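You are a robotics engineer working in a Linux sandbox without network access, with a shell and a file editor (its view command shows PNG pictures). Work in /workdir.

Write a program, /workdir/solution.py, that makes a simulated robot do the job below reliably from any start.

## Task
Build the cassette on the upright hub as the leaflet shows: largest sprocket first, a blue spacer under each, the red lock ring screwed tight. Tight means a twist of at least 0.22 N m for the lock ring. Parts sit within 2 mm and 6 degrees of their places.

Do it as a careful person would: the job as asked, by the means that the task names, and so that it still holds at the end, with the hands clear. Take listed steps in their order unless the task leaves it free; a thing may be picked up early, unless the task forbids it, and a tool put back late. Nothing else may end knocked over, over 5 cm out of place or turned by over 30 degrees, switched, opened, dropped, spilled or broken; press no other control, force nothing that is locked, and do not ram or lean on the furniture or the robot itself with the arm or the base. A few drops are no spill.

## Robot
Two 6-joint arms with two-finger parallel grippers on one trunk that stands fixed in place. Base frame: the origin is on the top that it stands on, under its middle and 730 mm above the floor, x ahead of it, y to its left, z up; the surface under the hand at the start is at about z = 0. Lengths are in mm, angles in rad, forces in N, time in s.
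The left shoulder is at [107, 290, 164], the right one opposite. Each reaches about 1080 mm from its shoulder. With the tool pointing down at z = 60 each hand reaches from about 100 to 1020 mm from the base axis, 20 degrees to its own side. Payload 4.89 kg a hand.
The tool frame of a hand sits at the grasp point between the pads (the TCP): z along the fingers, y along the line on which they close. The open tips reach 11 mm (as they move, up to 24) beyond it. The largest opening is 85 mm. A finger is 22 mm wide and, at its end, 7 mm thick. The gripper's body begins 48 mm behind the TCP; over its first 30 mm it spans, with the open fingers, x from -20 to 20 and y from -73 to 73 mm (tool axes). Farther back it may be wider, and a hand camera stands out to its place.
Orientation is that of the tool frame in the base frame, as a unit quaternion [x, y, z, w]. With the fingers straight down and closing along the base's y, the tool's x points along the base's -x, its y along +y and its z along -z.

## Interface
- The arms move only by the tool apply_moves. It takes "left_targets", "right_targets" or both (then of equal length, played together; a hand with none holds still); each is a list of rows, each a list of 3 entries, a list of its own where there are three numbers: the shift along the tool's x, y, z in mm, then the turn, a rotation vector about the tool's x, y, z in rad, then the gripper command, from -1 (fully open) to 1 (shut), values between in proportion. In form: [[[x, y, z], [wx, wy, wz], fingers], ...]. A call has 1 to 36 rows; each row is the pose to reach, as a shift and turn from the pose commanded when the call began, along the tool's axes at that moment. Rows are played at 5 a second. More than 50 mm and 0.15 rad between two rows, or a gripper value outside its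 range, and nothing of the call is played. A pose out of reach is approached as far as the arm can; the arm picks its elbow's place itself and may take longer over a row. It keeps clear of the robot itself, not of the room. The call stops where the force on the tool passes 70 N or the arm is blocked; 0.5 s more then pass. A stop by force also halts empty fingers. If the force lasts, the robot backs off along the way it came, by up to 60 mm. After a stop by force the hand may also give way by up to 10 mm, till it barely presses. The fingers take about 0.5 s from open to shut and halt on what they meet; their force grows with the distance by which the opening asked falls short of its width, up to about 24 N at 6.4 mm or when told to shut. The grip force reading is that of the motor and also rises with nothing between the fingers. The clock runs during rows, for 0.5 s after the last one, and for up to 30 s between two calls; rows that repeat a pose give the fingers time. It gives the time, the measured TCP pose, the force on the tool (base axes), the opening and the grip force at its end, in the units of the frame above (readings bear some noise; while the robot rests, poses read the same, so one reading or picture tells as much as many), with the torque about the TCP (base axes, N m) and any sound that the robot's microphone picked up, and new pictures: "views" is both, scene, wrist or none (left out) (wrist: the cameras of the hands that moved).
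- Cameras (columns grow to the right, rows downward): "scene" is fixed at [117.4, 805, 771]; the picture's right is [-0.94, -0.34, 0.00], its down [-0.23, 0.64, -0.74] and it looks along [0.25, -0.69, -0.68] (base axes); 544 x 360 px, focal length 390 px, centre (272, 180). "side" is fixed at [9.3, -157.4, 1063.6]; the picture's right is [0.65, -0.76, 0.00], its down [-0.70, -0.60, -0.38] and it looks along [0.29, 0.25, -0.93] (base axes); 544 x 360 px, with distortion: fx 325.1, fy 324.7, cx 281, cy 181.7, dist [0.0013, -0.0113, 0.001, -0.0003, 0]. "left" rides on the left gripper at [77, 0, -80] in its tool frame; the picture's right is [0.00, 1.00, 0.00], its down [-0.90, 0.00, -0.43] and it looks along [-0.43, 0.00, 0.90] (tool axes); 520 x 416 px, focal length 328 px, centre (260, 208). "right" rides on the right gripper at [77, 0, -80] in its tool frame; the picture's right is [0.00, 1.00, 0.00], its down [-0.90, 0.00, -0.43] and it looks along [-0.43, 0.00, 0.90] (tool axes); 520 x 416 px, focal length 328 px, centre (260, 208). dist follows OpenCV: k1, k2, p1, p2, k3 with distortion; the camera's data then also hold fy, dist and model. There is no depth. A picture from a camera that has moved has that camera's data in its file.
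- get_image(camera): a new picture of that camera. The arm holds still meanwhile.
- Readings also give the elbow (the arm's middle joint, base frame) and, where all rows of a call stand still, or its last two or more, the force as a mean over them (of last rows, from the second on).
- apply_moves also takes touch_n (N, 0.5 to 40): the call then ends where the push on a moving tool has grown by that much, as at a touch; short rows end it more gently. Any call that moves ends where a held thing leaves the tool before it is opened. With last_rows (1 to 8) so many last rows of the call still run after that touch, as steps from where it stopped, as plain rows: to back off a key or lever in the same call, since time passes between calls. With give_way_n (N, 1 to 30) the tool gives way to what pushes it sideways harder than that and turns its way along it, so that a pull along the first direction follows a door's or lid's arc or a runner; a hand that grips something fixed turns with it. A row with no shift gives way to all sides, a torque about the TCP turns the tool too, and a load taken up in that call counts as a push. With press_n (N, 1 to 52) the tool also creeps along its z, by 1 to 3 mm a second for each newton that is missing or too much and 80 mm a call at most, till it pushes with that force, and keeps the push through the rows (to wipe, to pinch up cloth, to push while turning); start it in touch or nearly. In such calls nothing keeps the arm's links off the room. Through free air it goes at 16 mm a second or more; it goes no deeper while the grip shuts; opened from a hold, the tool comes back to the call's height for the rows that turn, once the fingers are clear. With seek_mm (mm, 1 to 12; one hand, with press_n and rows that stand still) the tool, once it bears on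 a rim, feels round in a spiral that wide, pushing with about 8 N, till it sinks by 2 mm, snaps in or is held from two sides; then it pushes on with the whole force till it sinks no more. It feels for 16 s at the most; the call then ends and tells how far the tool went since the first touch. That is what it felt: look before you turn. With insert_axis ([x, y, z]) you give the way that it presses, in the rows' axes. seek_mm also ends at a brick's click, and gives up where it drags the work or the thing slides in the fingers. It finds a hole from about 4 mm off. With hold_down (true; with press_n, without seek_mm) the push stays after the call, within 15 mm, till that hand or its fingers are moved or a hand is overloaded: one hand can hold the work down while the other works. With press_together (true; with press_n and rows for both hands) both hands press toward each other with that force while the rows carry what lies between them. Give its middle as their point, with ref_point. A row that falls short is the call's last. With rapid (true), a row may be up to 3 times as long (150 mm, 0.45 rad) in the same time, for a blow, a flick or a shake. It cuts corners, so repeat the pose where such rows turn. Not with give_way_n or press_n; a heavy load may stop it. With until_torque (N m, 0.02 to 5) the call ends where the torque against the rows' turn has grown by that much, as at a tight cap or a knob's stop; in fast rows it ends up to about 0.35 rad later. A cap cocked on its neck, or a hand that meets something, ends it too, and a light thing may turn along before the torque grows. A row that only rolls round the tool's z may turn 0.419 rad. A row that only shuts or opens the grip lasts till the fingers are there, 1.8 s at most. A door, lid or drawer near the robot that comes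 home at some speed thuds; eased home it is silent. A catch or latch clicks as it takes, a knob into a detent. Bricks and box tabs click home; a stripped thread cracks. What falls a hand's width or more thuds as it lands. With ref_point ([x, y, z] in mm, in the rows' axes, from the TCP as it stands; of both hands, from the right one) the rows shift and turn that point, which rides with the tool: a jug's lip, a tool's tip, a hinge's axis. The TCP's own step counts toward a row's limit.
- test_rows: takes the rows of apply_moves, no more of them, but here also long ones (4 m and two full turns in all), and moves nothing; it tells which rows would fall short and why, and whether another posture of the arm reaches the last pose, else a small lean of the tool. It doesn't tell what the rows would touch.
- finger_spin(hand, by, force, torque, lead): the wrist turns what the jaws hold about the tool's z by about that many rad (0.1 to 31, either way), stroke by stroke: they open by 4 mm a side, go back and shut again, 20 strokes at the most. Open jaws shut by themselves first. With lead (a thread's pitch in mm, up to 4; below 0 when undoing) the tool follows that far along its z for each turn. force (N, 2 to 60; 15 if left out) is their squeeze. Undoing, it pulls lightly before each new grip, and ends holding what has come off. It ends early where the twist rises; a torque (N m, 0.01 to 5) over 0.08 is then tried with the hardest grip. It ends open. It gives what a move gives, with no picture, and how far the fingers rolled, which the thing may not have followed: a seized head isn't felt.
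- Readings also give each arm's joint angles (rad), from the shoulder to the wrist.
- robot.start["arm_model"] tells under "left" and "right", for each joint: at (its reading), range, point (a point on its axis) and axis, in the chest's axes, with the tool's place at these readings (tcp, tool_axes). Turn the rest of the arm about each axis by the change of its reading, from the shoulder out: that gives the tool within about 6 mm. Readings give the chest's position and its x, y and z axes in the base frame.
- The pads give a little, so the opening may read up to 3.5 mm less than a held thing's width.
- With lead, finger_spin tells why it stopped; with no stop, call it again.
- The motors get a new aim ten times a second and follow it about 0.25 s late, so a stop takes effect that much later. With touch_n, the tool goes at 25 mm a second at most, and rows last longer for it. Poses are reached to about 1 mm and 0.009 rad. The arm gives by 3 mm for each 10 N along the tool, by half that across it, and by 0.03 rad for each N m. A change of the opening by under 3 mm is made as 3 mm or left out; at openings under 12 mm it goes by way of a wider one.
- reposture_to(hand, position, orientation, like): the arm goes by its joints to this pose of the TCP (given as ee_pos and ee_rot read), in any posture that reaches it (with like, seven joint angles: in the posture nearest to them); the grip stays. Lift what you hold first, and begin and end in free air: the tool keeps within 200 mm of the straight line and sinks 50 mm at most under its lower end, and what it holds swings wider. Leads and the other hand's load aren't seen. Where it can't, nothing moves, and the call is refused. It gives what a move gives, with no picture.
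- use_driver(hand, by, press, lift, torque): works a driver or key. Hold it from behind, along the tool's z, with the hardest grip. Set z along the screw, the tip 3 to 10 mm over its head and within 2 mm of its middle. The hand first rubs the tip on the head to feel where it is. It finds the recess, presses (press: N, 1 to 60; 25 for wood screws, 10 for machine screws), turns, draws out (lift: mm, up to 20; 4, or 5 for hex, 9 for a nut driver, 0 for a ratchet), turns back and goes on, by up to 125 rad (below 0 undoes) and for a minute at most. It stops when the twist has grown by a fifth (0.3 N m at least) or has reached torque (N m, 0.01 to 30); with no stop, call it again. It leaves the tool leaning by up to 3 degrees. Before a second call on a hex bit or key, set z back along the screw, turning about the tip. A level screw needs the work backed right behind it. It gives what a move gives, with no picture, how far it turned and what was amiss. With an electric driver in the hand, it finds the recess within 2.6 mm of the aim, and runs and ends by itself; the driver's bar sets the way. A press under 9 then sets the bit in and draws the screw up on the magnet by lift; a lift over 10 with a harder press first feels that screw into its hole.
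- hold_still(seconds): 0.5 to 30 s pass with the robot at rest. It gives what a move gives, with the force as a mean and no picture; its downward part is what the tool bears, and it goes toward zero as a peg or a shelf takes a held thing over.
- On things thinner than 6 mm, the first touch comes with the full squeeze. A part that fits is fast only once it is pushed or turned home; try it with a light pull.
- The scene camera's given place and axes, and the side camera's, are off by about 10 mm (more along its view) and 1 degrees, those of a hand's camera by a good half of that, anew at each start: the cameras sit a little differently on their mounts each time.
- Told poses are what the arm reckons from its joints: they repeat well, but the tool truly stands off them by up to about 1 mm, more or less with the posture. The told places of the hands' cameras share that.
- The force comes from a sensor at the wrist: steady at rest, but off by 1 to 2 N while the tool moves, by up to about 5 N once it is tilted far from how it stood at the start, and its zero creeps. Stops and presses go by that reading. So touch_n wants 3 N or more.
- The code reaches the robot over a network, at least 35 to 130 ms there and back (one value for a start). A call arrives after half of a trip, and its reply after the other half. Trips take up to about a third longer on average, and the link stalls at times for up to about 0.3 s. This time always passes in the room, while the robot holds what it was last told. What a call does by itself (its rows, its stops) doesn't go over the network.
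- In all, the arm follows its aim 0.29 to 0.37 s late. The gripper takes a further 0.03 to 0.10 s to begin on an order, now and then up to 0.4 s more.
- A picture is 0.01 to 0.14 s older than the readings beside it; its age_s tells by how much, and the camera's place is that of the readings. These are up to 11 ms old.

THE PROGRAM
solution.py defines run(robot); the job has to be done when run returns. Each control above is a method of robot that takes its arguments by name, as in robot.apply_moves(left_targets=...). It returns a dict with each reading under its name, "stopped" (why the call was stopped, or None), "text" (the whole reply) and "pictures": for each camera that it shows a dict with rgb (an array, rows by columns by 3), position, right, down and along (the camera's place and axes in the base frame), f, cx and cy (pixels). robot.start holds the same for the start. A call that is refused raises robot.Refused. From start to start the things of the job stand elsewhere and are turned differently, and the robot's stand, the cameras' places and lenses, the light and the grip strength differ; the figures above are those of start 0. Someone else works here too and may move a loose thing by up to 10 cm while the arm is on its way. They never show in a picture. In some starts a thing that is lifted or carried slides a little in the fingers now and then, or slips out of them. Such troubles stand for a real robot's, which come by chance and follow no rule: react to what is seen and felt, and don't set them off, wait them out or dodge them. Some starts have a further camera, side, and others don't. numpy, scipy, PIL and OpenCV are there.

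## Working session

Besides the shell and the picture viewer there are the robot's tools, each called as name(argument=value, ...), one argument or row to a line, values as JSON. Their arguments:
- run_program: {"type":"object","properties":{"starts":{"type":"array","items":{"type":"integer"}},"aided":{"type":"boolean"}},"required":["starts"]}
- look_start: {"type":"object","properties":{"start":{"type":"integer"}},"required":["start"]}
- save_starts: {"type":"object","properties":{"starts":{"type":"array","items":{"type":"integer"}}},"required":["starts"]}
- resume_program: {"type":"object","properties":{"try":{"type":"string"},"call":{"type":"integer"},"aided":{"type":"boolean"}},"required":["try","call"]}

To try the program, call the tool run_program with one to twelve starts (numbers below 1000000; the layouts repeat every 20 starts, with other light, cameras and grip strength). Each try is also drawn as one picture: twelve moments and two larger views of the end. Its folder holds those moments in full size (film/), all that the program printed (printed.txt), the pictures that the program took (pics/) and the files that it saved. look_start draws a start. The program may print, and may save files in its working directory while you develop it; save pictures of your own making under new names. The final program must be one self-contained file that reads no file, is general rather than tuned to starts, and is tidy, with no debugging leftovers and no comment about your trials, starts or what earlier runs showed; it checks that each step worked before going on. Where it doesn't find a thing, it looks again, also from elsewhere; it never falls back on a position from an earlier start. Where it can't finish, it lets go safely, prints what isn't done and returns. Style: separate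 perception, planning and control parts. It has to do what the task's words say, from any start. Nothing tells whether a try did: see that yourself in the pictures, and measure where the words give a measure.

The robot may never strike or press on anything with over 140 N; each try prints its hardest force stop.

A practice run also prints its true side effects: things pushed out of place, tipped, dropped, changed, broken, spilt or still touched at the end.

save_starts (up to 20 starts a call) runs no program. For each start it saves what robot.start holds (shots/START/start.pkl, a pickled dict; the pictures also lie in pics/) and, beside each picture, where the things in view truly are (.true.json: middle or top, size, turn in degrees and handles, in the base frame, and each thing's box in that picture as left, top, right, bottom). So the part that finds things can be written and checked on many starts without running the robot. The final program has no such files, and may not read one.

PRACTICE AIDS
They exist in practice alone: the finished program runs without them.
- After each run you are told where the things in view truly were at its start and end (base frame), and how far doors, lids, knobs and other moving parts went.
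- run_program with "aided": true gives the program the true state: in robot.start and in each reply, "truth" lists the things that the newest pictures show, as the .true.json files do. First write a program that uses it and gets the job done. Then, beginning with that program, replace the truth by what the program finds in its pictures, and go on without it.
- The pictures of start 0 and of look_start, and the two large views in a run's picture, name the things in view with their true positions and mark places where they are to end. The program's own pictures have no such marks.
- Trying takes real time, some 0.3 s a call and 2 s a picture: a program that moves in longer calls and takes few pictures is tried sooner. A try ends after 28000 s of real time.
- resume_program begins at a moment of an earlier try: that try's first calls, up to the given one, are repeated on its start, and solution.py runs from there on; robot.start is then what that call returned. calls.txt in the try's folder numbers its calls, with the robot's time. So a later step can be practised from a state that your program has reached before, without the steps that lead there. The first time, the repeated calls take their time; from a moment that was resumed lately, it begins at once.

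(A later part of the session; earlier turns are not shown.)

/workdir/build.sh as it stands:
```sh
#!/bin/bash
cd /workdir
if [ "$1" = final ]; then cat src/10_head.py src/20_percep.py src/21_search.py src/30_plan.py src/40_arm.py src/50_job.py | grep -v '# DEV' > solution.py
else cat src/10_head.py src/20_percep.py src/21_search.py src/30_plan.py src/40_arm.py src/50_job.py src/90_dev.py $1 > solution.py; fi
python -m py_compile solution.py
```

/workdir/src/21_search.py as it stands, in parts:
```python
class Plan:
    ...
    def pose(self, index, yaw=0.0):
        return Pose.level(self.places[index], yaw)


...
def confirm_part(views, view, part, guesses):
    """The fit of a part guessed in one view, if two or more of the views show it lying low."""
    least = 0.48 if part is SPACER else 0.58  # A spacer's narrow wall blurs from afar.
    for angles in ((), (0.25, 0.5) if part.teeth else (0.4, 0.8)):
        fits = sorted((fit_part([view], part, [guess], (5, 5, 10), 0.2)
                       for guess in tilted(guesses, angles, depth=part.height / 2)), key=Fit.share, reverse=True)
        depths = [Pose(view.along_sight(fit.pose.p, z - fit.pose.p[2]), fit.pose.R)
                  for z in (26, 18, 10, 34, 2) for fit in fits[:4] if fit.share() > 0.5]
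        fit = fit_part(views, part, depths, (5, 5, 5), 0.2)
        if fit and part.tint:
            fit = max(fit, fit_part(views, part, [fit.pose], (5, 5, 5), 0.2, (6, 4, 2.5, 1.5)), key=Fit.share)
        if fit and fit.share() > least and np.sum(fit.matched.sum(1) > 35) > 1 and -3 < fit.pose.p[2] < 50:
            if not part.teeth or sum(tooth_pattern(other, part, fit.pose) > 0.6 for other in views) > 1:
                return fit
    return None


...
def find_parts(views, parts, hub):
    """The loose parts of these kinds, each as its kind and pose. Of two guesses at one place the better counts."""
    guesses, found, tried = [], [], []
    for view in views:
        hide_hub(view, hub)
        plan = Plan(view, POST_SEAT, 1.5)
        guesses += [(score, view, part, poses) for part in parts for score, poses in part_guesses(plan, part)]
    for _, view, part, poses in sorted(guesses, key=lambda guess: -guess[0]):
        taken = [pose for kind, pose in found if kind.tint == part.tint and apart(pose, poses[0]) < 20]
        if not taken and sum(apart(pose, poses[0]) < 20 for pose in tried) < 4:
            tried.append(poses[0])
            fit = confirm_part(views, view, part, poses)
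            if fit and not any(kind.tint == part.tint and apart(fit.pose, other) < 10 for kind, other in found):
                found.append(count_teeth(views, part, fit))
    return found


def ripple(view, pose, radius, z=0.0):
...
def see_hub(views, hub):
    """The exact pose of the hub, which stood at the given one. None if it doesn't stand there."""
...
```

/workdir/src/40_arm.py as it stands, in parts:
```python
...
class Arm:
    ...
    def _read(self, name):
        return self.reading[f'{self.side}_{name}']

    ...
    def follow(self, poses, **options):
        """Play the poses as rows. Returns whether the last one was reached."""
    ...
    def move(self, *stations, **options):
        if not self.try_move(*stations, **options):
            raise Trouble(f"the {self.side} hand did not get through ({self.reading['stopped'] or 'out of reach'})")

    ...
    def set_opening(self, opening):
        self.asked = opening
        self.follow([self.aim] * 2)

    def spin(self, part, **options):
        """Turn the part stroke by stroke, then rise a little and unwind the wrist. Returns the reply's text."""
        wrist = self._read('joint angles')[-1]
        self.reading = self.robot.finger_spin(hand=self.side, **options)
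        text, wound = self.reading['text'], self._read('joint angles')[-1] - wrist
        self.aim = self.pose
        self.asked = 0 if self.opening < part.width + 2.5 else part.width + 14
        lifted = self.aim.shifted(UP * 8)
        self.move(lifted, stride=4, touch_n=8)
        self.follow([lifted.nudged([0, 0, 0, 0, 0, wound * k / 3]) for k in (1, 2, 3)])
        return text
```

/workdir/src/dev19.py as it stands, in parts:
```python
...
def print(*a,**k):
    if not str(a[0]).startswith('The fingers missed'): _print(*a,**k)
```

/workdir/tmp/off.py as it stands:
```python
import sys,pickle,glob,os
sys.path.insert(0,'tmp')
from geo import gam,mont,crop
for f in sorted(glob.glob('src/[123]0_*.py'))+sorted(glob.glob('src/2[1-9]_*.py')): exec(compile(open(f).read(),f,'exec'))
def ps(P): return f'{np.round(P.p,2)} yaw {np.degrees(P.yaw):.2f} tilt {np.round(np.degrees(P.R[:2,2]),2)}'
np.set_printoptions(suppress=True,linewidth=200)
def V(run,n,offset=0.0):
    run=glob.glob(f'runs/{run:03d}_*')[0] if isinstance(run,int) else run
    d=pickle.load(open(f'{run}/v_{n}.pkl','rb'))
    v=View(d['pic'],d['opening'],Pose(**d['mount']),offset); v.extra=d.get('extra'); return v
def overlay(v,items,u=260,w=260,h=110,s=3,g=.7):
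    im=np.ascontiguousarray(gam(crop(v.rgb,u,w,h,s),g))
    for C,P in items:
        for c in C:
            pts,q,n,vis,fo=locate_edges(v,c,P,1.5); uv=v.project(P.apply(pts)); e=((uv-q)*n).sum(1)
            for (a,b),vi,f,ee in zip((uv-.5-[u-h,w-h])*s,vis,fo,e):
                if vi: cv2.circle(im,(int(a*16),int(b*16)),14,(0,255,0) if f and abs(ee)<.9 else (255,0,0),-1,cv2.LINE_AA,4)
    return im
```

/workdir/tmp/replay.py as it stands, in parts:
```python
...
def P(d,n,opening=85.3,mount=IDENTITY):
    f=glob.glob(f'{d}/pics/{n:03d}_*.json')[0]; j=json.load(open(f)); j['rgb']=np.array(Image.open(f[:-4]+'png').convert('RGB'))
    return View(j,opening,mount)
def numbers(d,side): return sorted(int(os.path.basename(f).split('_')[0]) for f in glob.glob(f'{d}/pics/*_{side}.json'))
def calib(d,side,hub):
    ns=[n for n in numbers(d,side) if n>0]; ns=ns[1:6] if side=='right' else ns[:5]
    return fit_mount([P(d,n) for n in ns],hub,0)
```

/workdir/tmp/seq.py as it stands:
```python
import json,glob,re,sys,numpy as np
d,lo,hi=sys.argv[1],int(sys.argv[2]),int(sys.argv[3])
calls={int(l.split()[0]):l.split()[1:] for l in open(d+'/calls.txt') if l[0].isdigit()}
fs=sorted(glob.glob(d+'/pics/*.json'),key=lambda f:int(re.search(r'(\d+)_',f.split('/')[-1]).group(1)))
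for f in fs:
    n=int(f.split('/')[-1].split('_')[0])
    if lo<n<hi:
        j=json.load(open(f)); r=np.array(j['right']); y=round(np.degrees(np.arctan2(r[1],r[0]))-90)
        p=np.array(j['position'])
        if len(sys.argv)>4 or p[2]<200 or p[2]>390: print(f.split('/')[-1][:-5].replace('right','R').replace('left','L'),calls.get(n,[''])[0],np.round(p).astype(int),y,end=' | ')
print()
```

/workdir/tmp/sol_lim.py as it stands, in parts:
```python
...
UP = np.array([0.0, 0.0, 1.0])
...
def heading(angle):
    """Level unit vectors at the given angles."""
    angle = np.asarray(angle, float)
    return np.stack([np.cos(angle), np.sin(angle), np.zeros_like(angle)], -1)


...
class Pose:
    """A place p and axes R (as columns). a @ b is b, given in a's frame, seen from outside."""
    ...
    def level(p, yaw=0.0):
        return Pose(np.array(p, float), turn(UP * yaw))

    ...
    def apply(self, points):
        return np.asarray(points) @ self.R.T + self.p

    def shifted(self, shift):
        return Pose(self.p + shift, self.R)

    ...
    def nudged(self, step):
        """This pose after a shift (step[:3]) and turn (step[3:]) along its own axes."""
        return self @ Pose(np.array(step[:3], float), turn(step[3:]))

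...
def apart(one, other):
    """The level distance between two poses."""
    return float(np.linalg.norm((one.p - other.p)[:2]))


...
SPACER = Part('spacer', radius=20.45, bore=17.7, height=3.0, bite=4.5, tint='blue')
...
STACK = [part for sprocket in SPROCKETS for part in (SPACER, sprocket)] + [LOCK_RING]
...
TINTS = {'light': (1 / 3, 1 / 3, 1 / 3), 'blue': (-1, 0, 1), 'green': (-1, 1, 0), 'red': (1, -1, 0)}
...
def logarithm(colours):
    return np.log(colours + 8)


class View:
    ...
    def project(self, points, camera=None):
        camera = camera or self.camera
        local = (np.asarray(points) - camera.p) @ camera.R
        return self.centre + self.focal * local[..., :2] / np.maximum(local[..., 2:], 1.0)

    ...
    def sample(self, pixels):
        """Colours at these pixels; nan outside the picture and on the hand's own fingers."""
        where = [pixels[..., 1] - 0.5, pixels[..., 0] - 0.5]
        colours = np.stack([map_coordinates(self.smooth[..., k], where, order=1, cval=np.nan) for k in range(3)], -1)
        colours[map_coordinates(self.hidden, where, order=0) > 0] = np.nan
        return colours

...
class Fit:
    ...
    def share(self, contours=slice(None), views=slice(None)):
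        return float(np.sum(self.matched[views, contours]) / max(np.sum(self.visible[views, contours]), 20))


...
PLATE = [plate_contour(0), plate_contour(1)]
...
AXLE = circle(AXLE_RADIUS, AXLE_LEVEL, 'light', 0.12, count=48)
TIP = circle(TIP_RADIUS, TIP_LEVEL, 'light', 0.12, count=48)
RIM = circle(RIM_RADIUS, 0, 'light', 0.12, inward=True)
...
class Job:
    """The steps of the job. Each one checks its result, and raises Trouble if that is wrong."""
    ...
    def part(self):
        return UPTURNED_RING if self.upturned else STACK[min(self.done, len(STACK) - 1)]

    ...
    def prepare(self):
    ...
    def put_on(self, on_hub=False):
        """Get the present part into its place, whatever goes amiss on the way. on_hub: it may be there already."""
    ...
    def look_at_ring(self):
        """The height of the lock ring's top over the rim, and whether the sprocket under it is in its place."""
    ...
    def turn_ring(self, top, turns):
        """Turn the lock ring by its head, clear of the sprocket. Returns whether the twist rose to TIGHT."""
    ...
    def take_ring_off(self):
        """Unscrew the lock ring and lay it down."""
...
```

View /workdir/runs/052_start666603/film.png

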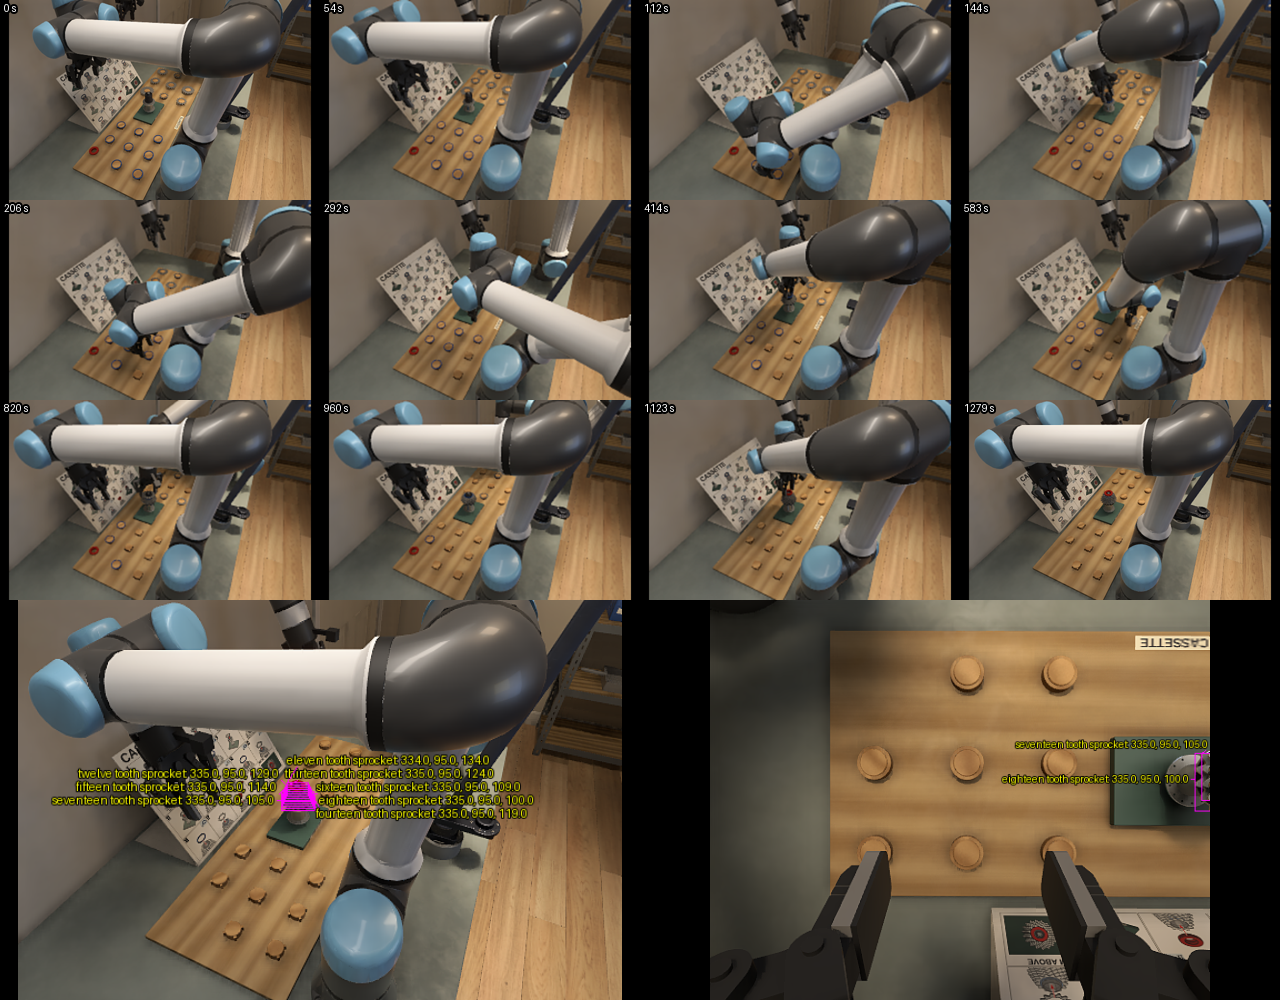

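```bash
cd /workdir; cat tmp/replay.py; python - <<'E'
import glob,re,cv2,numpy as np
ims=[]
for d in sorted(glob.glob('runs/052_*')):
    fs=sorted(glob.glob(d+'/pics/*.png'),key=lambda f:int(f.split('/')[-1].split('_')[0]))
    im=cv2.imread(fs[-1]); c=im[130:310,170:350]; c=(255*(c/255.)**.7).astype(np.uint8); c=cv2.resize(c,(320,320),interpolation=cv2.INTER_CUBIC)
    cv2.putText(c,d.split('start')[1],(5,20),0,.6,(0,255,255),2); ims.append(c)
cv2.imwrite('tmp/ends052.png',np.vstack([np.hstack(ims[k:k+4]) for k in (0,4,8)]))
E
for s in 111112 222215 333309; do echo == $s; python tmp/seq.py runs/052_start$s 0 900 all | fold -w 4000 | cut -c1-3500; done
```

```text
trace=lambda *a:None
exec(open('tmp/off.py').read())
import json,re
from PIL import Image
def P(d,n,opening=85.3,mount=IDENTITY):
    f=glob.glob(f'{d}/pics/{n:03d}_*.json')[0]; j=json.load(open(f)); j['rgb']=np.array(Image.open(f[:-4]+'png').convert('RGB'))
    return View(j,opening,mount)
def numbers(d,side): return sorted(int(os.path.basename(f).split('_')[0]) for f in glob.glob(f'{d}/pics/*_{side}.json'))
def calib(d,side,hub):
    ns=[n for n in numbers(d,side) if n>0]; ns=ns[1:6] if side=='right' else ns[:5]
    return fit_mount([P(d,n) for n in ns],hub,0)
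== 111112
006_R 7.8 [371  52 399] 0 | 009_R 9.5 [340  99 288] 0 | 013_R 17.1 [312  27 262] 69 | 016_R 20.1 [313 171 262] -69 | 020_R 21.5 [263  99 248] 0 | 023_R 26.6 [216  99 286] 0 | 031_R 32.4 [357 -34 379] 0 | 035_R 53.4 [ 386 -174  380] 0 | 038_R 56.0 [ 356 -304  379] 0 | 043_L 63.5 [334  94 289] 0 | 047_L 66.5 [308  23 265] 69 | 050_L 69.2 [307 166 264] -69 | 054_L 75.0 [258  95 250] 0 | 057_L 76.9 [210  95 288] 0 | 065_L 106.0 [354 224 380] 0 | 069_L 108.0 [384 364 380] 0 | 072_L 108.5 [354 494 381] 0 | 081_L 117.0 [204 420 295] 1 | 091_L 127.5 [177 420 168] 1 | 105_L 154.6 [356  90 293] -9 | 108_L 156.8 [304  99 272] -9 | 118_L 172.8 [258 107 259] -9 | 124_R 191.6 [341 -34 275] -3 | 128_R 195.9 [342 -34 138] -3 | 136_R 200.2 [315  97 259] -3 | 140_R 202.3 [260 101 238] -3 | 149_R 204.8 [259 101 257] -3 | 162_L 221.5 [212 314 296] 0 | 173_L 243.5 [187 325 172] 0 | 185_L 262.0 [356  91 293] -10 | 189_L 268.8 [301 102 271] -9 | 197_L 289.3 [258 107 260] -10 | 202_R 295.0 [ 153 -191  274] 37 | 207_R 304.7 [ 138 -153  140] 7 | 215_R 314.5 [315 100 261] -9 | 218_R 316.9 [261 110 240] -10 | 226_R 337.3 [261 108 258] -10 | 232_L 343.9 [141 229 275] 0 | 236_L 352.9 [143 233 149] 0 | 244_L 363.5 [312  98 271] -10 | 247_L 377.8 [260 106 251] -9 | 255_L 384.8 [258 108 259] -9 | 260_R 394.8 [ 361 -300  275] 42 | 265_R 399.9 [ 344 -272  141] 18 | 272_R 409.6 [315 102 262] -16 | 275_R 411.5 [263 118 241] -16 | 283_R 432.0 [262 117 258] -16 | 287_R 439.7 [227 -25 270] 0 | 292_R 447.0 [235 -32 128] 0 | 298_R 453.8 [336  96 400] 0 | 300_R 466.0 [259  96 258] 0 | 305_L 471.4 [347 231 381] 0 | 308_L 475.3 [377 372 380] 0 | 311_L 477.2 [347 501 381] 0 | 317_L 494.1 [262 417 285] 0 | 321_L 502.6 [238 414 149] 0 | 328_L 512.1 [312  98 271] -10 | 331_L 514.6 [260 107 251] -9 | 339_L 532.1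 [259 106 259] -9 | 344_R 537.8 [356 -34 379] 0 | 347_R 544.8 [ 386 -174  380] 0 | 351_R 548.2 [ 355 -304  380] 0 | 354_R 554.0 [ 239 -130  274] -11 | 358_R 556.6 [ 247 -180  141] 28 | 366_R 574.9 [315 105 264] -23 | 369_R 579.4 [266 127 242] -23 | 377_R 591.1 [266 127 258] -23 | 382_L 598.8 [221 317 269] 1 | 386_L 609.2 [238 324 148] 0 | 393_L 620.1 [312  98 270] -10 | 396_L 622.0 [259 106 249] -9 | 404_L 633.9 [258 107 259] -9 | 409_R 640.7 [ 359 -195  275] 44 | 413_R 652.4 [ 352 -184  144] 31 | 421_R 662.4 [318 110 265] -36 | 424_R 664.5 [275 140 241] -37 | 431_R 677.8 [275 143 258] -37 | 436_L 683.6 [247 227 278] 0 | 441_L 697.6 [238 234 148] 0 | 448_L 704.1 [313  99 271] -10 | 451_L 711.4 [260 106 250] -9 | 458_L 720.8 [258 107 260] -9 | 464_R 732.6 [155 -89 275] 42 | 468_R 738.0 [156 -90 144] 42 | 475_R 744.3 [320 111 265] -43 | 478_R 751.8 [281 150 243] -43 | 486_R 763.6 [281 149 258] -43 | 491_L 774.3 [361 318 286] 0 | 495_L 778.1 [333 325 149] 0 | 502_L 789.7 [312  97 271] -9 | 505_L 792.0 [260 107 250] -9 | 513_L 801.0 [258 107 259] -9 | 518_R 811.2 [ 238 -239  274] -8 | 522_R 815.2 [ 240 -238  145] -8 | 529_R 826.5 [315  93 268] 10 | 532_R 830.9 [261  84 246] 10 | 539_R 841.1 [260  82 258] 10 | 544_L 848.0 [358 227 285] 0 | 548_L 853.2 [333 235 150] 0 | 555_L 863.1 [313  98 273] -10 | 558_L 867.7 [259 107 251] -10 | 564_L 876.7 [259 107 259] -10 | 570_R 884.7 [ 280 -106  275] 63 | 574_R 887.9 [ 289 -110  146] 69 | 581_R 1041.7 [322 113 268] -50 | 584_R 1050.2 [287 155 246] -49 | 590_R 1068.5 [287 156 257] -50 | 595_L 1074.5 [294 431 279] 0 | 597_L  [293 352 279] 0 | 602_L  [287 432 144] 0 | 609_L  [312  99 277] -10 | 612_L  [259 107 257] -9 | 618_L  [258 107 259] -9 |
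== 222215
006_R 9.2 [370  48 400] 0 | 010_R 14.0 [331  96 288] 0 | 013_R 18.9 [303  24 262] 69 | 017_R 22.2 [303 168 263] -69 | 020_R 23.7 [254  96 248] 0 | 023_R 29.3 [206  96 286] 0 | 032_R 37.3 [354 -37 380] 0 | 035_R 53.6 [ 384 -177  379] 0 | 039_R 59.1 [ 354 -307  379] 0 | 044_L 64.3 [336  95 286] 0 | 048_L 68.7 [308  25 262] 69 | 051_L 72.2 [308 166 261] -69 | 055_L 78.3 [260  95 247] 0 | 058_L 80.5 [212  96 285] 0 | 067_L 111.4 [356 226 378] 0 | 070_L 117.9 [386 366 378] 0 | 074_L 125.1 [356 496 378] 0 | 078_L 130.1 [139 234 272] 0 | 083_L 148.7 [145 235 146] 0 | 091_L 157.9 [315  99 268] -10 | 094_L 165.7 [262 109 247] -10 | 104_L 178.1 [261 109 256] -10 | 110_R 197.4 [338 -44 275] 3 | 115_R 203.5 [340 -46 137] 3 | 123_R 206.4 [312  92 260] 3 | 126_R 206.8 [257  88 237] 3 | 135_R 215.8 [258  89 257] 3 | 145_L 224.6 [217 324 294] 0 | 157_L 249.9 [188 325 168] 0 | 172_L 275.8 [359  90 290] -10 | 175_L 278.6 [303 101 268] -10 | 183_L 298.9 [260 109 256] -10 | 189_R 303.3 [ 152 -194  274] 37 | 193_R 305.6 [ 136 -156  139] 7 | 201_R 306.9 [313  98 262] -10 | 204_R 314.8 [260 107 240] -10 | 212_R 316.2 [259 106 258] -10 | 224_L 343.9 [215 417 294] 0 | 235_L 357.3 [188 415 169] 0 | 249_L 386.8 [358  91 290] -10 | 252_L 394.7 [302 101 268] -10 | 260_L 402.9 [260 109 257] -10 | 265_R 413.1 [ 358 -304  274] 42 | 270_R 420.2 [ 342 -274  140] 17 | 277_R 438.4 [313 100 262] -17 | 281_R 443.0 [261 117 240] -17 | 288_R 456.0 [260 116 258] -17 | 294_L 464.1 [238 227 273] 0 | 298_L 469.1 [240 235 146] 0 | 306_L 487.8 [315  99 268] -10 | 309_L 491.0 [261 108 246] -10 | 316_L 503.3 [261 109 256] -10 | 322_R 511.2 [ 238 -132  275] -11 | 326_R 518.0 [ 246 -182  141] 27 | 334_R 537.0 [314 102 264] -24 | 337_R 539.5 [264 124 242] -24 | 344_R 552.5 [264 124 258] -24 | 349_R 560.0 [225 -34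 270] 0 | 353_R 573.2 [232 -41 127] 0 | 359_R 581.4 [334  93 399] 0 | 361_R 583.2 [257  93 258] 0 | 367_L 587.3 [348 232 378] 0 | 370_L 597.0 [378 372 378] 0 | 373_L 598.9 [348 502 378] 0 | 376_L 605.6 [234 320 272] 0 | 381_L 615.8 [240 325 146] 0 | 388_L 631.5 [315  98 268] -10 | 391_L 635.9 [262 107 247] -10 | 399_L 642.9 [261 108 256] -10 | 404_R 650.4 [354 -37 379] 0 | 407_R 654.5 [ 383 -177  380] 0 | 410_R 656.6 [ 354 -307  380] 0 | 413_R 658.5 [ 356 -198  274] 44 | 417_R 672.6 [ 351 -187  143] 31 | 425_R 686.3 [316 106 265] -37 | 428_R 691.9 [272 138 243] -37 | 435_R 708.1 [273 139 258] -37 | 439_R 712.4 [225 -35 270] 0 | 445_R 718.6 [334  93 399] 0 | 447_R 719.0 [257  93 258] 0 | 452_L 731.2 [348 232 378] 0 | 455_L 739.7 [378 373 378] 0 | 458_L 742.8 [348 502 378] 0 | 461_L 747.8 [234 419 271] 0 | 466_L 753.9 [241 416 145] 0 | 473_L 769.9 [315  99 268] -10 | 476_L 773.5 [262 108 246] -10 | 483_L 782.1 [261 108 256] -10 | 488_R 788.8 [354 -38 380] 0 | 492_R 791.0 [ 383 -177  379] 0 | 495_R 793.1 [ 353 -307  379] 0 | 498_R 808.1 [153 -93 275] 41 | 502_R 816.3 [155 -92 144] 41 | 509_R 825.9 [318 108 266] -43 | 512_R 828.7 [279 145 244] -44 | 520_R 845.6 [279 146 258] -44 | 524_R 850.1 [223 -35 270] 0 | 529_R 854.2 [334  92 400] 0 | 531_R 861.5 [257  93 258] 0 | 536_L 870.9 [348 232 378] 0 | 539_L 873.8 [378 373 378] 0 | 542_L 879.0 [348 503 378] 0 | 546_L 884.8 [340 226 275] 0 | 550_L 894.8 [335 235 145] 0 | 557_L 900.9 [316  98 268] -10 | 560_L 904.4 [261 108 246] -10 | 567_L 914.5 [261 109 256] -10 | 573_R 918.5 [355 -37 379] 0 | 576_R 929.1 [ 384 -177  380] 0 | 579_R 931.6 [ 354 -307  380] 0 | 582_R 939.3 [ 236 -244  274] -8 | 586_R 944.5 [ 238 -241  145] -8 | 593_R 953.6
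 354 -307  380] 0 | 663_R 1123.7 [ 278 -110  275] 63 | 667_R 1132.6 [ 288 -114  146] 69 | 675_R 1231.3 [321 109 268] -50 | 678_R 1235.1 [286 151 246] -50 | 684_R  [285 152 257] -50 | 689_L  [384 537 300] 90 | 691_L  [384 457 300] 90 | 695_L  [385 500 157] 90 | 702_L  [315  96 276] -1 | 706_L  [260  96 254] -1 | 712_L  [260  96 257] -1 | 714_L  [260  96 257] -1 | 721_L  [259  97 257] -1 | 728_L  [260  96 257] 0 | 734_L  [259  94 256] 0 | 
== 333309
006_R 8.2 [369  52 399] 0 | 009_R 9.8 [335  94 288] 0 | 012_R 12.7 [308  22 263] 69 | 016_R 20.1 [308 166 263] -69 | 020_R 21.4 [259  94 248] 0 | 023_R 26.7 [211  94 287] 0 | 031_R 32.3 [354 -34 379] 0 | 035_R 49.5 [ 383 -174  379] 0 | 038_R 51.9 [ 353 -304  379] 0 | 043_L 59.3 [334  94 288] 0 | 047_L 62.2 [306  24 264] 69 | 050_L 65.6 [306 167 263] -69 | 054_L 71.3 [257  94 249] 0 | 057_L 73.2 [210  96 287] 0 | 066_L 101.4 [354 225 381] 0 | 069_L 103.2 [384 365 381] 0 | 072_L 103.6 [355 495 381] 0 | 081_L 111.6 [213 418 296] 0 | 093_L 119.7 [188 414 171] 0 | 108_L 151.3 [358  91 292] -9 | 111_L 153.4 [301  99 270] -9 | 121_L 169.8 [259 108 259] -10 | 127_R 188.5 [339 -53 274] 10 | 132_R 194.3 [340 -34 138] -4 | 140_R 197.1 [313  98 260] -3 | 143_R 197.2 [258 101 238] -4 | 152_R 199.6 [257 102 258] -4 | 166_L 211.9 [216 322 297] 0 | 177_L 236.4 [198 328 173] 0 | 191_L 256.6 [356  90 292] -10 | 195_L 262.8 [301 100 270] -10 | 203_L 283.0 [259 109 258] -10 | 208_R 288.4 [ 157 -195  275] 44 | 213_R 297.6 [ 136 -153  139] 7 | 221_R 307.5 [313 101 261] -10 | 224_R 310.0 [258 112 239] -10 | 232_R 330.4 [258 110 257] -10 | 238_L 337.0 [137 230 273] 0 | 242_L 345.8 [143 235 148] 0 | 250_L 356.4 [312  99 270] -10 | 253_L 370.7 [260 108 249] -10 | 261_L 377.7 [260 108 258] -10 | 266_R 382.5 [ 359 -302  275] 42 | 271_R 390.7 [ 343 -272  141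] 17 | 278_R 395.8 [313 103 262] -17 | 281_R 409.8 [260 119 240] -17 | 289_R 420.3 [260 119 258] -17 | 293_R 426.9 [226 -26 270] 0 | 298_R 438.7 [334  96 399] 0 | 301_R 445.7 [256  95 257] 0 | 306_L 450.9 [347 231 381] 0 | 309_L 452.5 [377 372 381] 0 | 312_L 454.4 [347 501 381] 0 | 316_L 466.2 [227 419 271] 0 | 320_L 474.7 [238 415 146] 0 | 327_L 484.4 [313  98 270] -10 | 330_L 486.9 [261 108 249] -10 | 338_L 504.6 [259 108 258] -10 | 343_R 509.5 [355 -33 379] 0 | 347_R 512.4 [ 385 -174  380] 0 | 350_R 518.0 [ 355 -304  380] 0 | 353_R 521.9 [ 238 -129  275] -11 | 357_R 523.8 [ 246 -180  142] 27 | 365_R 540.1 [314 104 264] -23 | 368_R 546.2 [263 126 242] -24 | 376_R 558.4 [263 127 258] -24 | 380_R 571.2 [231 -24 272] 0 | 385_R 576.3 [334  96 400] 0 | 387_R 578.8 [256  96 258] 0 | 392_L 582.2 [347 231 380] 0 | 395_L 583.8 [377 372 380] 0 | 398_L 594.5 [347 501 380] 0 | 402_L 602.1 [240 317 276] 0 | 406_L 607.4 [238 324 147] 0 | 413_L 616.3 [313  98 270] -10 | 416_L 628.7 [260 108 248] -10 | 424_L 636.5 [260 108 258] -10 | 429_R 642.5 [354 -32 380] 0 | 432_R 647.1 [ 384 -174  379] 0 | 435_R 648.8 [ 354 -304  379] 0 | 438_R 650.6 [ 360 -197  274] 43 | 443_R 665.0 [ 351 -183  142] 31 | 450_R 674.9 [317 109 264] -36 | 453_R 679.9 [272 142 242] -37 | 460_R 693.3 [272 142 257] -37 | 465_R 699.9 [228 -25 270] 0 | 470_R 705.0 [334  96 400] 0 | 472_R 706.8 [257  95 258] 0 | 477_L 715.8 [347 232 380] 0 | 480_L 719.0 [378 372 380] 0 | 483_L 726.0 [347 503 380] 0 | 486_L 729.6 [232 227 273] 0 | 491_L 737.7 [239 236 147] 0 | 498_L 752.9 [313  99 269] -11 | 501_L 754.6 [260 109 248] -11 | 508_L 762.7 [259 109 258] -10 | 513_R 770.5 [355 -33 379] 0 | 516_R 772.1 [ 385 -174  379] 0 | 520_R 774.0 [ 355 -304  379] 0 | 523_R 786.1 [154 -89 274] 42 | 527_R 789.9 [154 -89 144] 41 | 534_R 802.9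 [319 111 265] -43 | 537_R 806.3 [279 149 243] -44 | 545_R 820.4 [279 150 257] -44 | 549_R 825.5 [227 -25 270] 0 | 554_R 827.4 [333  96 400] 0 | 556_R 829.0 [256  96 258] 0 | 561_L 839.4 [347 231 380] 0 | 564_L 845.7 [377 372 380] 0 | 567_L 850.1 [347 502 380] 0 | 571_L 856.6 [351 324 282] 0 | 575_L 865.8 [333 325 148] 0 | 582_L 872.5 [313  98 26
80] 0 | 652_L 966.2 [340 223 277] 0 | 656_L 973.2 [343 232 155] 0 | 663_L 979.9 [313  99 270] -11 | 666_L 982.3 [260 109 249] -11 | 673_L 995.8 [259 110 258] -11 | 678_R 1003.5 [355 -33 379] 0 | 681_R 1007.1 [ 385 -173  379] 0 | 684_R 1010.9 [ 355 -304  379] 0 | 687_R 1012.2 [241 -70 273] 23 | 691_R 1088.7 [ 286 -110  144] 69 | 698_R 1166.9 [320 112 266] -50 | 701_R 1186.8 [284 154 245] -50 | 707_R 1193.1 [284 155 257] -51 | 713_L  [352 443 275] 0 | 715_L  [352 363 275] 0 | 719_L  [354 443 143] 0 | 726_L  [312 100 276] -10 | 729_L  [260 109 254] -10 | 735_L  [260 108 259] -10 | 737_L  [260 108 259] -10 | 744_L  [258  95 259] 0 | 751_L  [258  95 258] 0 | 757_L  [258  95 258] 0 | 
```

View /workdir/tmp/ends052.png

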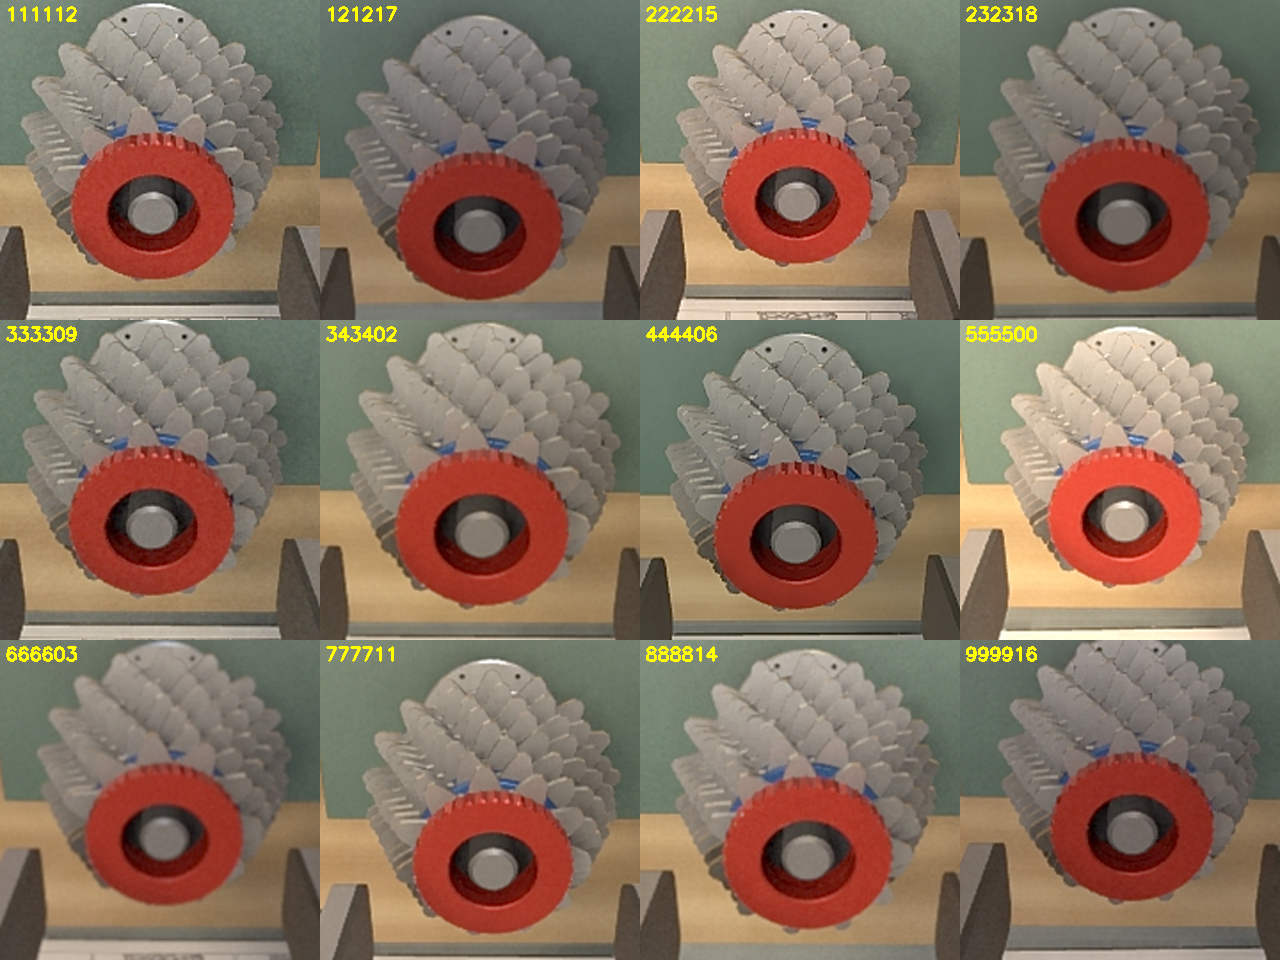

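```bash
cd /workdir; export OMP_NUM_THREADS=1; cat > tmp/t10.py <<'E'
exec(open('tmp/replay.py').read())
import sys
HUB={2:(385,45),8:(385,45),4:(385,95),6:(385,95)}
for d in sorted(glob.glob('runs/052_*'))[int(sys.argv[1])::2]:
    st=int(d.split('start')[1]); hub=Pose.level([*HUB.get(st%20,(335,95)),132.8],-np.pi/2)
    for side in ('right','left'):
        h,m=calib(d,side,hub); ns=[n for n in numbers(d,side) if n>0]; ns=ns[6:9] if side=='right' else ns[5:8]
        views=[P(d,n,85.3,m) for n in ns]; got=[]
        count_teeth=lambda views,part,fit:(got.append((part,fit)),(part,fit.pose))[1]
        find_parts(views,[SPACER],h); out=[]
        for k,f in got:
            pts=f.pose.apply(heading(np.arange(60)*np.pi/30)*19.1)
            b=[np.nanmedian(logarithm(v.sample(v.project(pts)))@TINTS['blue']) if not np.isnan(v.sample(v.project(pts))).all() else np.nan for v in views]
            out.append((round(f.share(),2),round(float(np.nanmedian(b)),2),np.round(f.pose.p).astype(int).tolist()))
        print(st,side,out if side=='right' else (len(out),'min share',min(o[0] for o in out),'blue',min(o[1] for o in out),max(o[1] for o in out)),flush=True)
E
(timeout 400 python tmp/t10.py 0 > tmp/t7a.txt 2>&1 & timeout 400 python tmp/t10.py 1 > tmp/t7b.txt 2>&1; wait); cat tmp/t7a.txt tmp/t7b.txt | cut -c1-200
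```

```text
111112 right []
111112 left (8, 'min share', 0.68, 'blue', 0.42, 0.58)
222215 right [(0.51, -0.03, [314, -41, 24])]
222215 left (8, 'min share', 0.78, 'blue', 0.29, 0.45)
333309 right [(0.48, -0.08, [314, -38, 25])]
333309 left (8, 'min share', 0.73, 'blue', 0.45, 0.57)
444406 right []
444406 left (8, 'min share', 0.75, 'blue', 0.47, 0.58)
666603 right []
666603 left (8, 'min share', 0.63, 'blue', 0.33, 0.51)
888814 right []
888814 left (8, 'min share', 0.71, 'blue', 0.29, 0.47)
121217 right []
121217 left (8, 'min share', 0.7, 'blue', 0.46, 0.58)
232318 right []
232318 left (8, 'min share', 0.72, 'blue', 0.38, 0.52)
343402 right [(0.48, -0.02, [365, -91, 24])]
343402 left (8, 'min share', 0.73, 'blue', 0.21, 0.4)
555500 right []
555500 left (8, 'min share', 0.75, 'blue', 0.21, 0.35)
777711 right []
777711 left (8, 'min share', 0.69, 'blue', 0.34, 0.5)
999916 right []
999916 left (8, 'min share', 0.72, 'blue', 0.4, 0.54)
```

```bash
cd /workdir; export OMP_NUM_THREADS=1; python tmp/seq.py runs/052_start555500 545 900 all; python tmp/seq.py runs/052_start999916 560 900 all; cat > tmp/t11.py <<'E'
exec(open('tmp/replay.py').read())
trace=lambda *a:print('   ',*a) if a[0]=='hub' else None
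d='runs/052_start555500'; hub=Pose.level([335,95,132.8],-np.pi/2)
h,m=calib(d,'left',hub); ims=[]
for n in numbers(d,'left')[-8:]:
    v=P(d,n,54,m); print(n,np.round(v.camera.p)); 
    if v.camera.p[2]<300: see_hub([v],h); ims.append(overlay(v,[([*PLATE,AXLE,TIP,RIM],h)],260,208,200,1,1))
cv2.imwrite('tmp/r5.png',np.vstack([np.hstack(ims[-6:-3]),np.hstack(ims[-3:])])[...,::-1])
E
python tmp/t11.py
```

```text
546_R 895.5 [322 114 268] -56 | 549_R 963.0 [293 161 247] -57 | 555_R 967.9 [293 160 257] -57 | 561_L 974.0 [383 396 275] 0 | 563_L 1003.2 [384 315 275] 0 | 567_L 1006.8 [386 398 144] 0 | 574_L 1026.9 [313  97 278] -11 | 577_L 1031.1 [259 107 256] -10 | 583_L  [258 107 259] -10 | 585_L  [258 107 259] -10 | 592_L  [257  93 258] 1 | 599_L  [257  96 259] -1 | 605_L  [334  96 400] 0 | 607_L  [257  96 259] 0 | 609_L  [257  96 259] 0 | 615_L  [257  96 258] -1 | 622_L  [257  96 259] 0 | 
562_L 870.6 [314  99 272] -10 | 565_L 876.7 [261 109 250] -10 | 571_L 884.7 [261 108 259] -10 | 577_R 888.6 [249 -84 274] 36 | 581_R 891.0 [ 278 -107  145] 62 | 588_R 902.5 [322 114 266] -57 | 591_R 906.1 [292 159 245] -57 | 597_R 915.3 [292 161 258] -57 | 602_L 922.0 [293 358 276] 0 | 604_L 924.5 [293 278 276] 0 | 609_L 994.3 [291 359 144] 0 | 615_L 1072.0 [336  95 401] 0 | 617_L 1079.3 [260  95 259] 0 | 621_L 1100.5 [348 232 380] 0 | 624_L 1104.3 [378 372 381] 0 | 627_L 1107.1 [347 502 380] 0 | 630_L  [330 450 274] 0 | 632_L  [330 371 274] 0 | 636_L  [332 449 144] 0 | 643_L  [314  99 277] -10 | 647_L  [260 109 256] -10 | 653_L  [259 108 258] -10 | 655_L  [259 109 258] -10 | 662_L  [257  95 258] 0 | 669_L  [259  94 259] 0 | 675_L  [259  94 259] 0 | 
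585 [256. 107. 267.]
    hub [334.39  94.38 132.8 ] yaw -89.96 tilt [-0.03 -0.  ] [48 36 48 48 72] [48 11 45 32 16]
592 [255.  93. 266.]
    hub [334.03  94.64 132.8 ] yaw -89.91 tilt [-0.04 -0.  ] [48 36 48 48 72] [48 11 45 37  6]
599 [255.  96. 267.]
    hub [333.61  93.44 132.8 ] yaw -89.76 tilt [-0.3 -0.5] [48 36 48 48 72] [48  9  9 12  8]
605 [335.  96. 409.]
607 [255.  96. 267.]
    hub [334.22  94.73 132.8 ] yaw -89.86 tilt [-0.05 -0.02] [48 36 48 48 72] [48  9 48 30 20]
609 [255.  96. 267.]
    hub [334.15  94.78 132.8 ] yaw -89.86 tilt [-0.07 -0.02] [48 36 48 48 72] [48  9 48 30 20]
615 [254.  97. 267.]
    hub [334.16  94.82 132.8 ] yaw -89.86 tilt [-0.03 -0.  ] [48 36 48 48 72] [48  8 48 28 15]
622 [255.  96. 267.]
    hub [334.2   94.82 132.8 ] yaw -89.85 tilt [-0.06  0.  ] [48 36 48 48 72] [48  8 48 29 13]
```

View /workdir/tmp/r5.png

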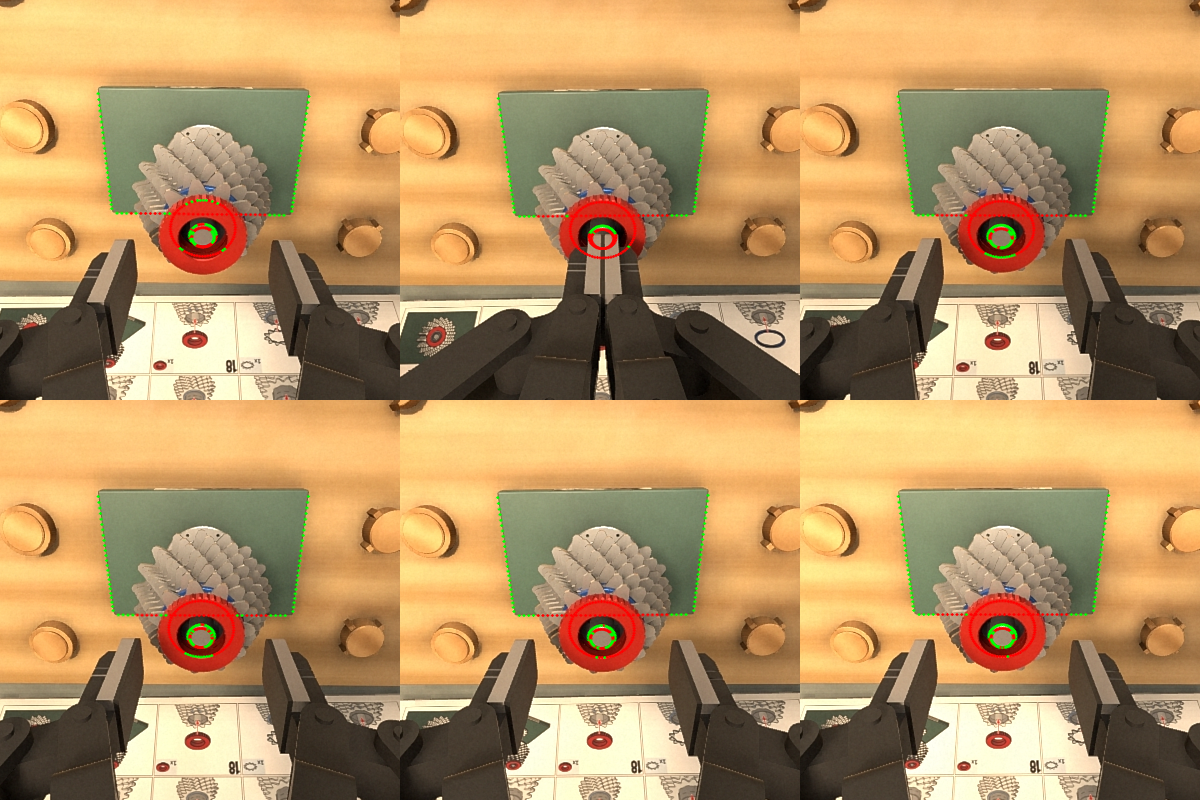

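```bash
cd /workdir; export OMP_NUM_THREADS=1; python - <<'E'
p='src/21_search.py'; s=open(p).read()
s=s.replace("least = 0.48 if part is SPACER","least = 0.52 if part is SPACER")
s=s.replace('''    """The loose parts of these kinds, each as its kind and pose. Of two guesses at one place the better counts."""
''','''    """The loose parts of these kinds, each as its kind and pose. Of two guesses at one place the better counts.

    Grey metal looks bluish against wood, so a spacer that seems to lie where a sprocket does is left out.
    """
''')
s=s.replace('''                found.append(count_teeth(views, part, fit))
    return found
''','''                found.append(count_teeth(views, part, fit))
    return [(part, pose) for part, pose in found
            if part is not SPACER or not any(kind.teeth and apart(pose, other) < 10 for kind, other in found)]
''')
open(p,'w').write(s)
p='src/40_arm.py'; s=open(p).read()
old=s[s.index('    def spin('):]
new='''    def spin(self, part, by, **options):
        """Turn the part stroke by stroke, then rise a little and unwind the wrist. Returns the reply's text.

        The fingers let go before they rise, unless they have undone the part and are left holding it.
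        """
        wrist = self._read('joint angles')[-1]
        text = self.robot.finger_spin(hand=self.side, by=by, **options)['text']
        self.reading = self.robot.hold_still(seconds=1)
        self.aim, wound = self.pose, self._read('joint angles')[-1] - wrist
        trace('spun', self.opening, round(wound, 2), self.force)  # DEV
        self.set_opening(0 if by < 0 and self.opening < part.width + 2.5 else part.width + 14)
        lifted = self.aim.shifted(UP * 8)
        self.move(lifted, stride=4, touch_n=8)
        self.follow([lifted.nudged([0, 0, 0, 0, 0, wound * k / 3]) for k in (1, 2, 3)])
        return text
'''
s=s.replace(old,new); open(p,'w').write(s)
E
cat > src/dev20.py <<'E'
def _build(self):
    self.prepare(); self.done=len(STACK)-1
    self.put_on()
    for _ in range(2):
        top,_=self.look_at_ring(); trace('top',top,self.turn_ring(top,0.9))
    self.take_ring_off(); trace('OFF OK')
    self.done=len(STACK)-1; self.loose=[]
    self.put_on(); top,_=self.look_at_ring(); trace('top',top,self.turn_ring(top,0.5)); top,_=self.look_at_ring(); trace('top',top)
Job.build=_build
E
./build.sh src/dev20.py
python tmp/seq.py runs/052_start666603 340 500 all;  python tmp/seq.py runs/052_start666603 660 730 all; python tmp/seq.py runs/052_start343402 170 240 all
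```

```text
342_R 533.4 [334  96 400] 0 | 344_R 534.0 [257  97 257] 0 | 348_R 542.2 [346 -27 379] 0 | 351_R 547.4 [ 377 -167  380] 0 | 354_R 553.5 [ 348 -297  381] 0 | 359_L 566.7 [136 115 276] -15 | 363_L 571.7 [134  92 132] 3 | 381_L 604.7 [135  82 276] 11 | 385_L 609.4 [135  92 132] 2 | 403_L 643.2 [138  73 276] 17 | 407_L 647.5 [134  94 132] 3 | 425_L 683.6 [142  64 276] 24 | 430_L 694.6 [136  81 132] 12 | 447_L 725.0 [139  70 276] 21 | 452_L 728.2 [134  96 132] 2 | 469_L 759.6 [144 135 276] -29 | 474_L 766.5 [135  86 131] 11 | 481_L 783.3 [316 103 269] -23 | 484_L 787.3 [265 125 247] -23 | 491_L 797.3 [264 125 259] -23 | 495_L 802.6 [355 225 381] 0 | 498_L 807.8 [385 365 381] 0 | 
661_R 1061.7 [257  82 257] 11 | 666_L 1067.3 [365 329 287] 0 | 670_L 1072.9 [355 319 164] 0 | 678_L 1081.5 [312  98 271] -9 | 681_L 1086.9 [258 108 249] -9 | 687_L 1093.7 [259 107 259] -9 | 692_R 1097.6 [250 -84 274] 37 | 696_R 1107.0 [ 286 -111  145] 69 | 703_R 1117.2 [319 114 268] -50 | 706_R 1121.5 [284 155 245] -50 | 712_R 1126.7 [284 156 257] -50 | 725_R 1274.1 [310  94 267] 4 | 728_R 1278.5 [254  92 244] 2 | 
171_R 277.5 [ 208 -254  273] 44 | 176_R 290.0 [ 188 -207  139] 7 | 183_R 303.3 [365  48 260] -10 | 186_R 305.3 [311  58 239] -10 | 195_R 320.1 [386  44 400] 0 | 198_R 323.9 [363  48 262] -10 | 201_R 326.6 [372  49 263] -9 | 209_R 347.6 [310  57 257] -9 | 214_L 351.7 [186 276 274] 0 | 219_L 361.5 [193 276 148] 0 | 226_L 370.5 [364  50 273] -9 | 229_L 384.7 [310  58 251] -9 | 237_L 393.9 [309  58 259] -9 | 
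```

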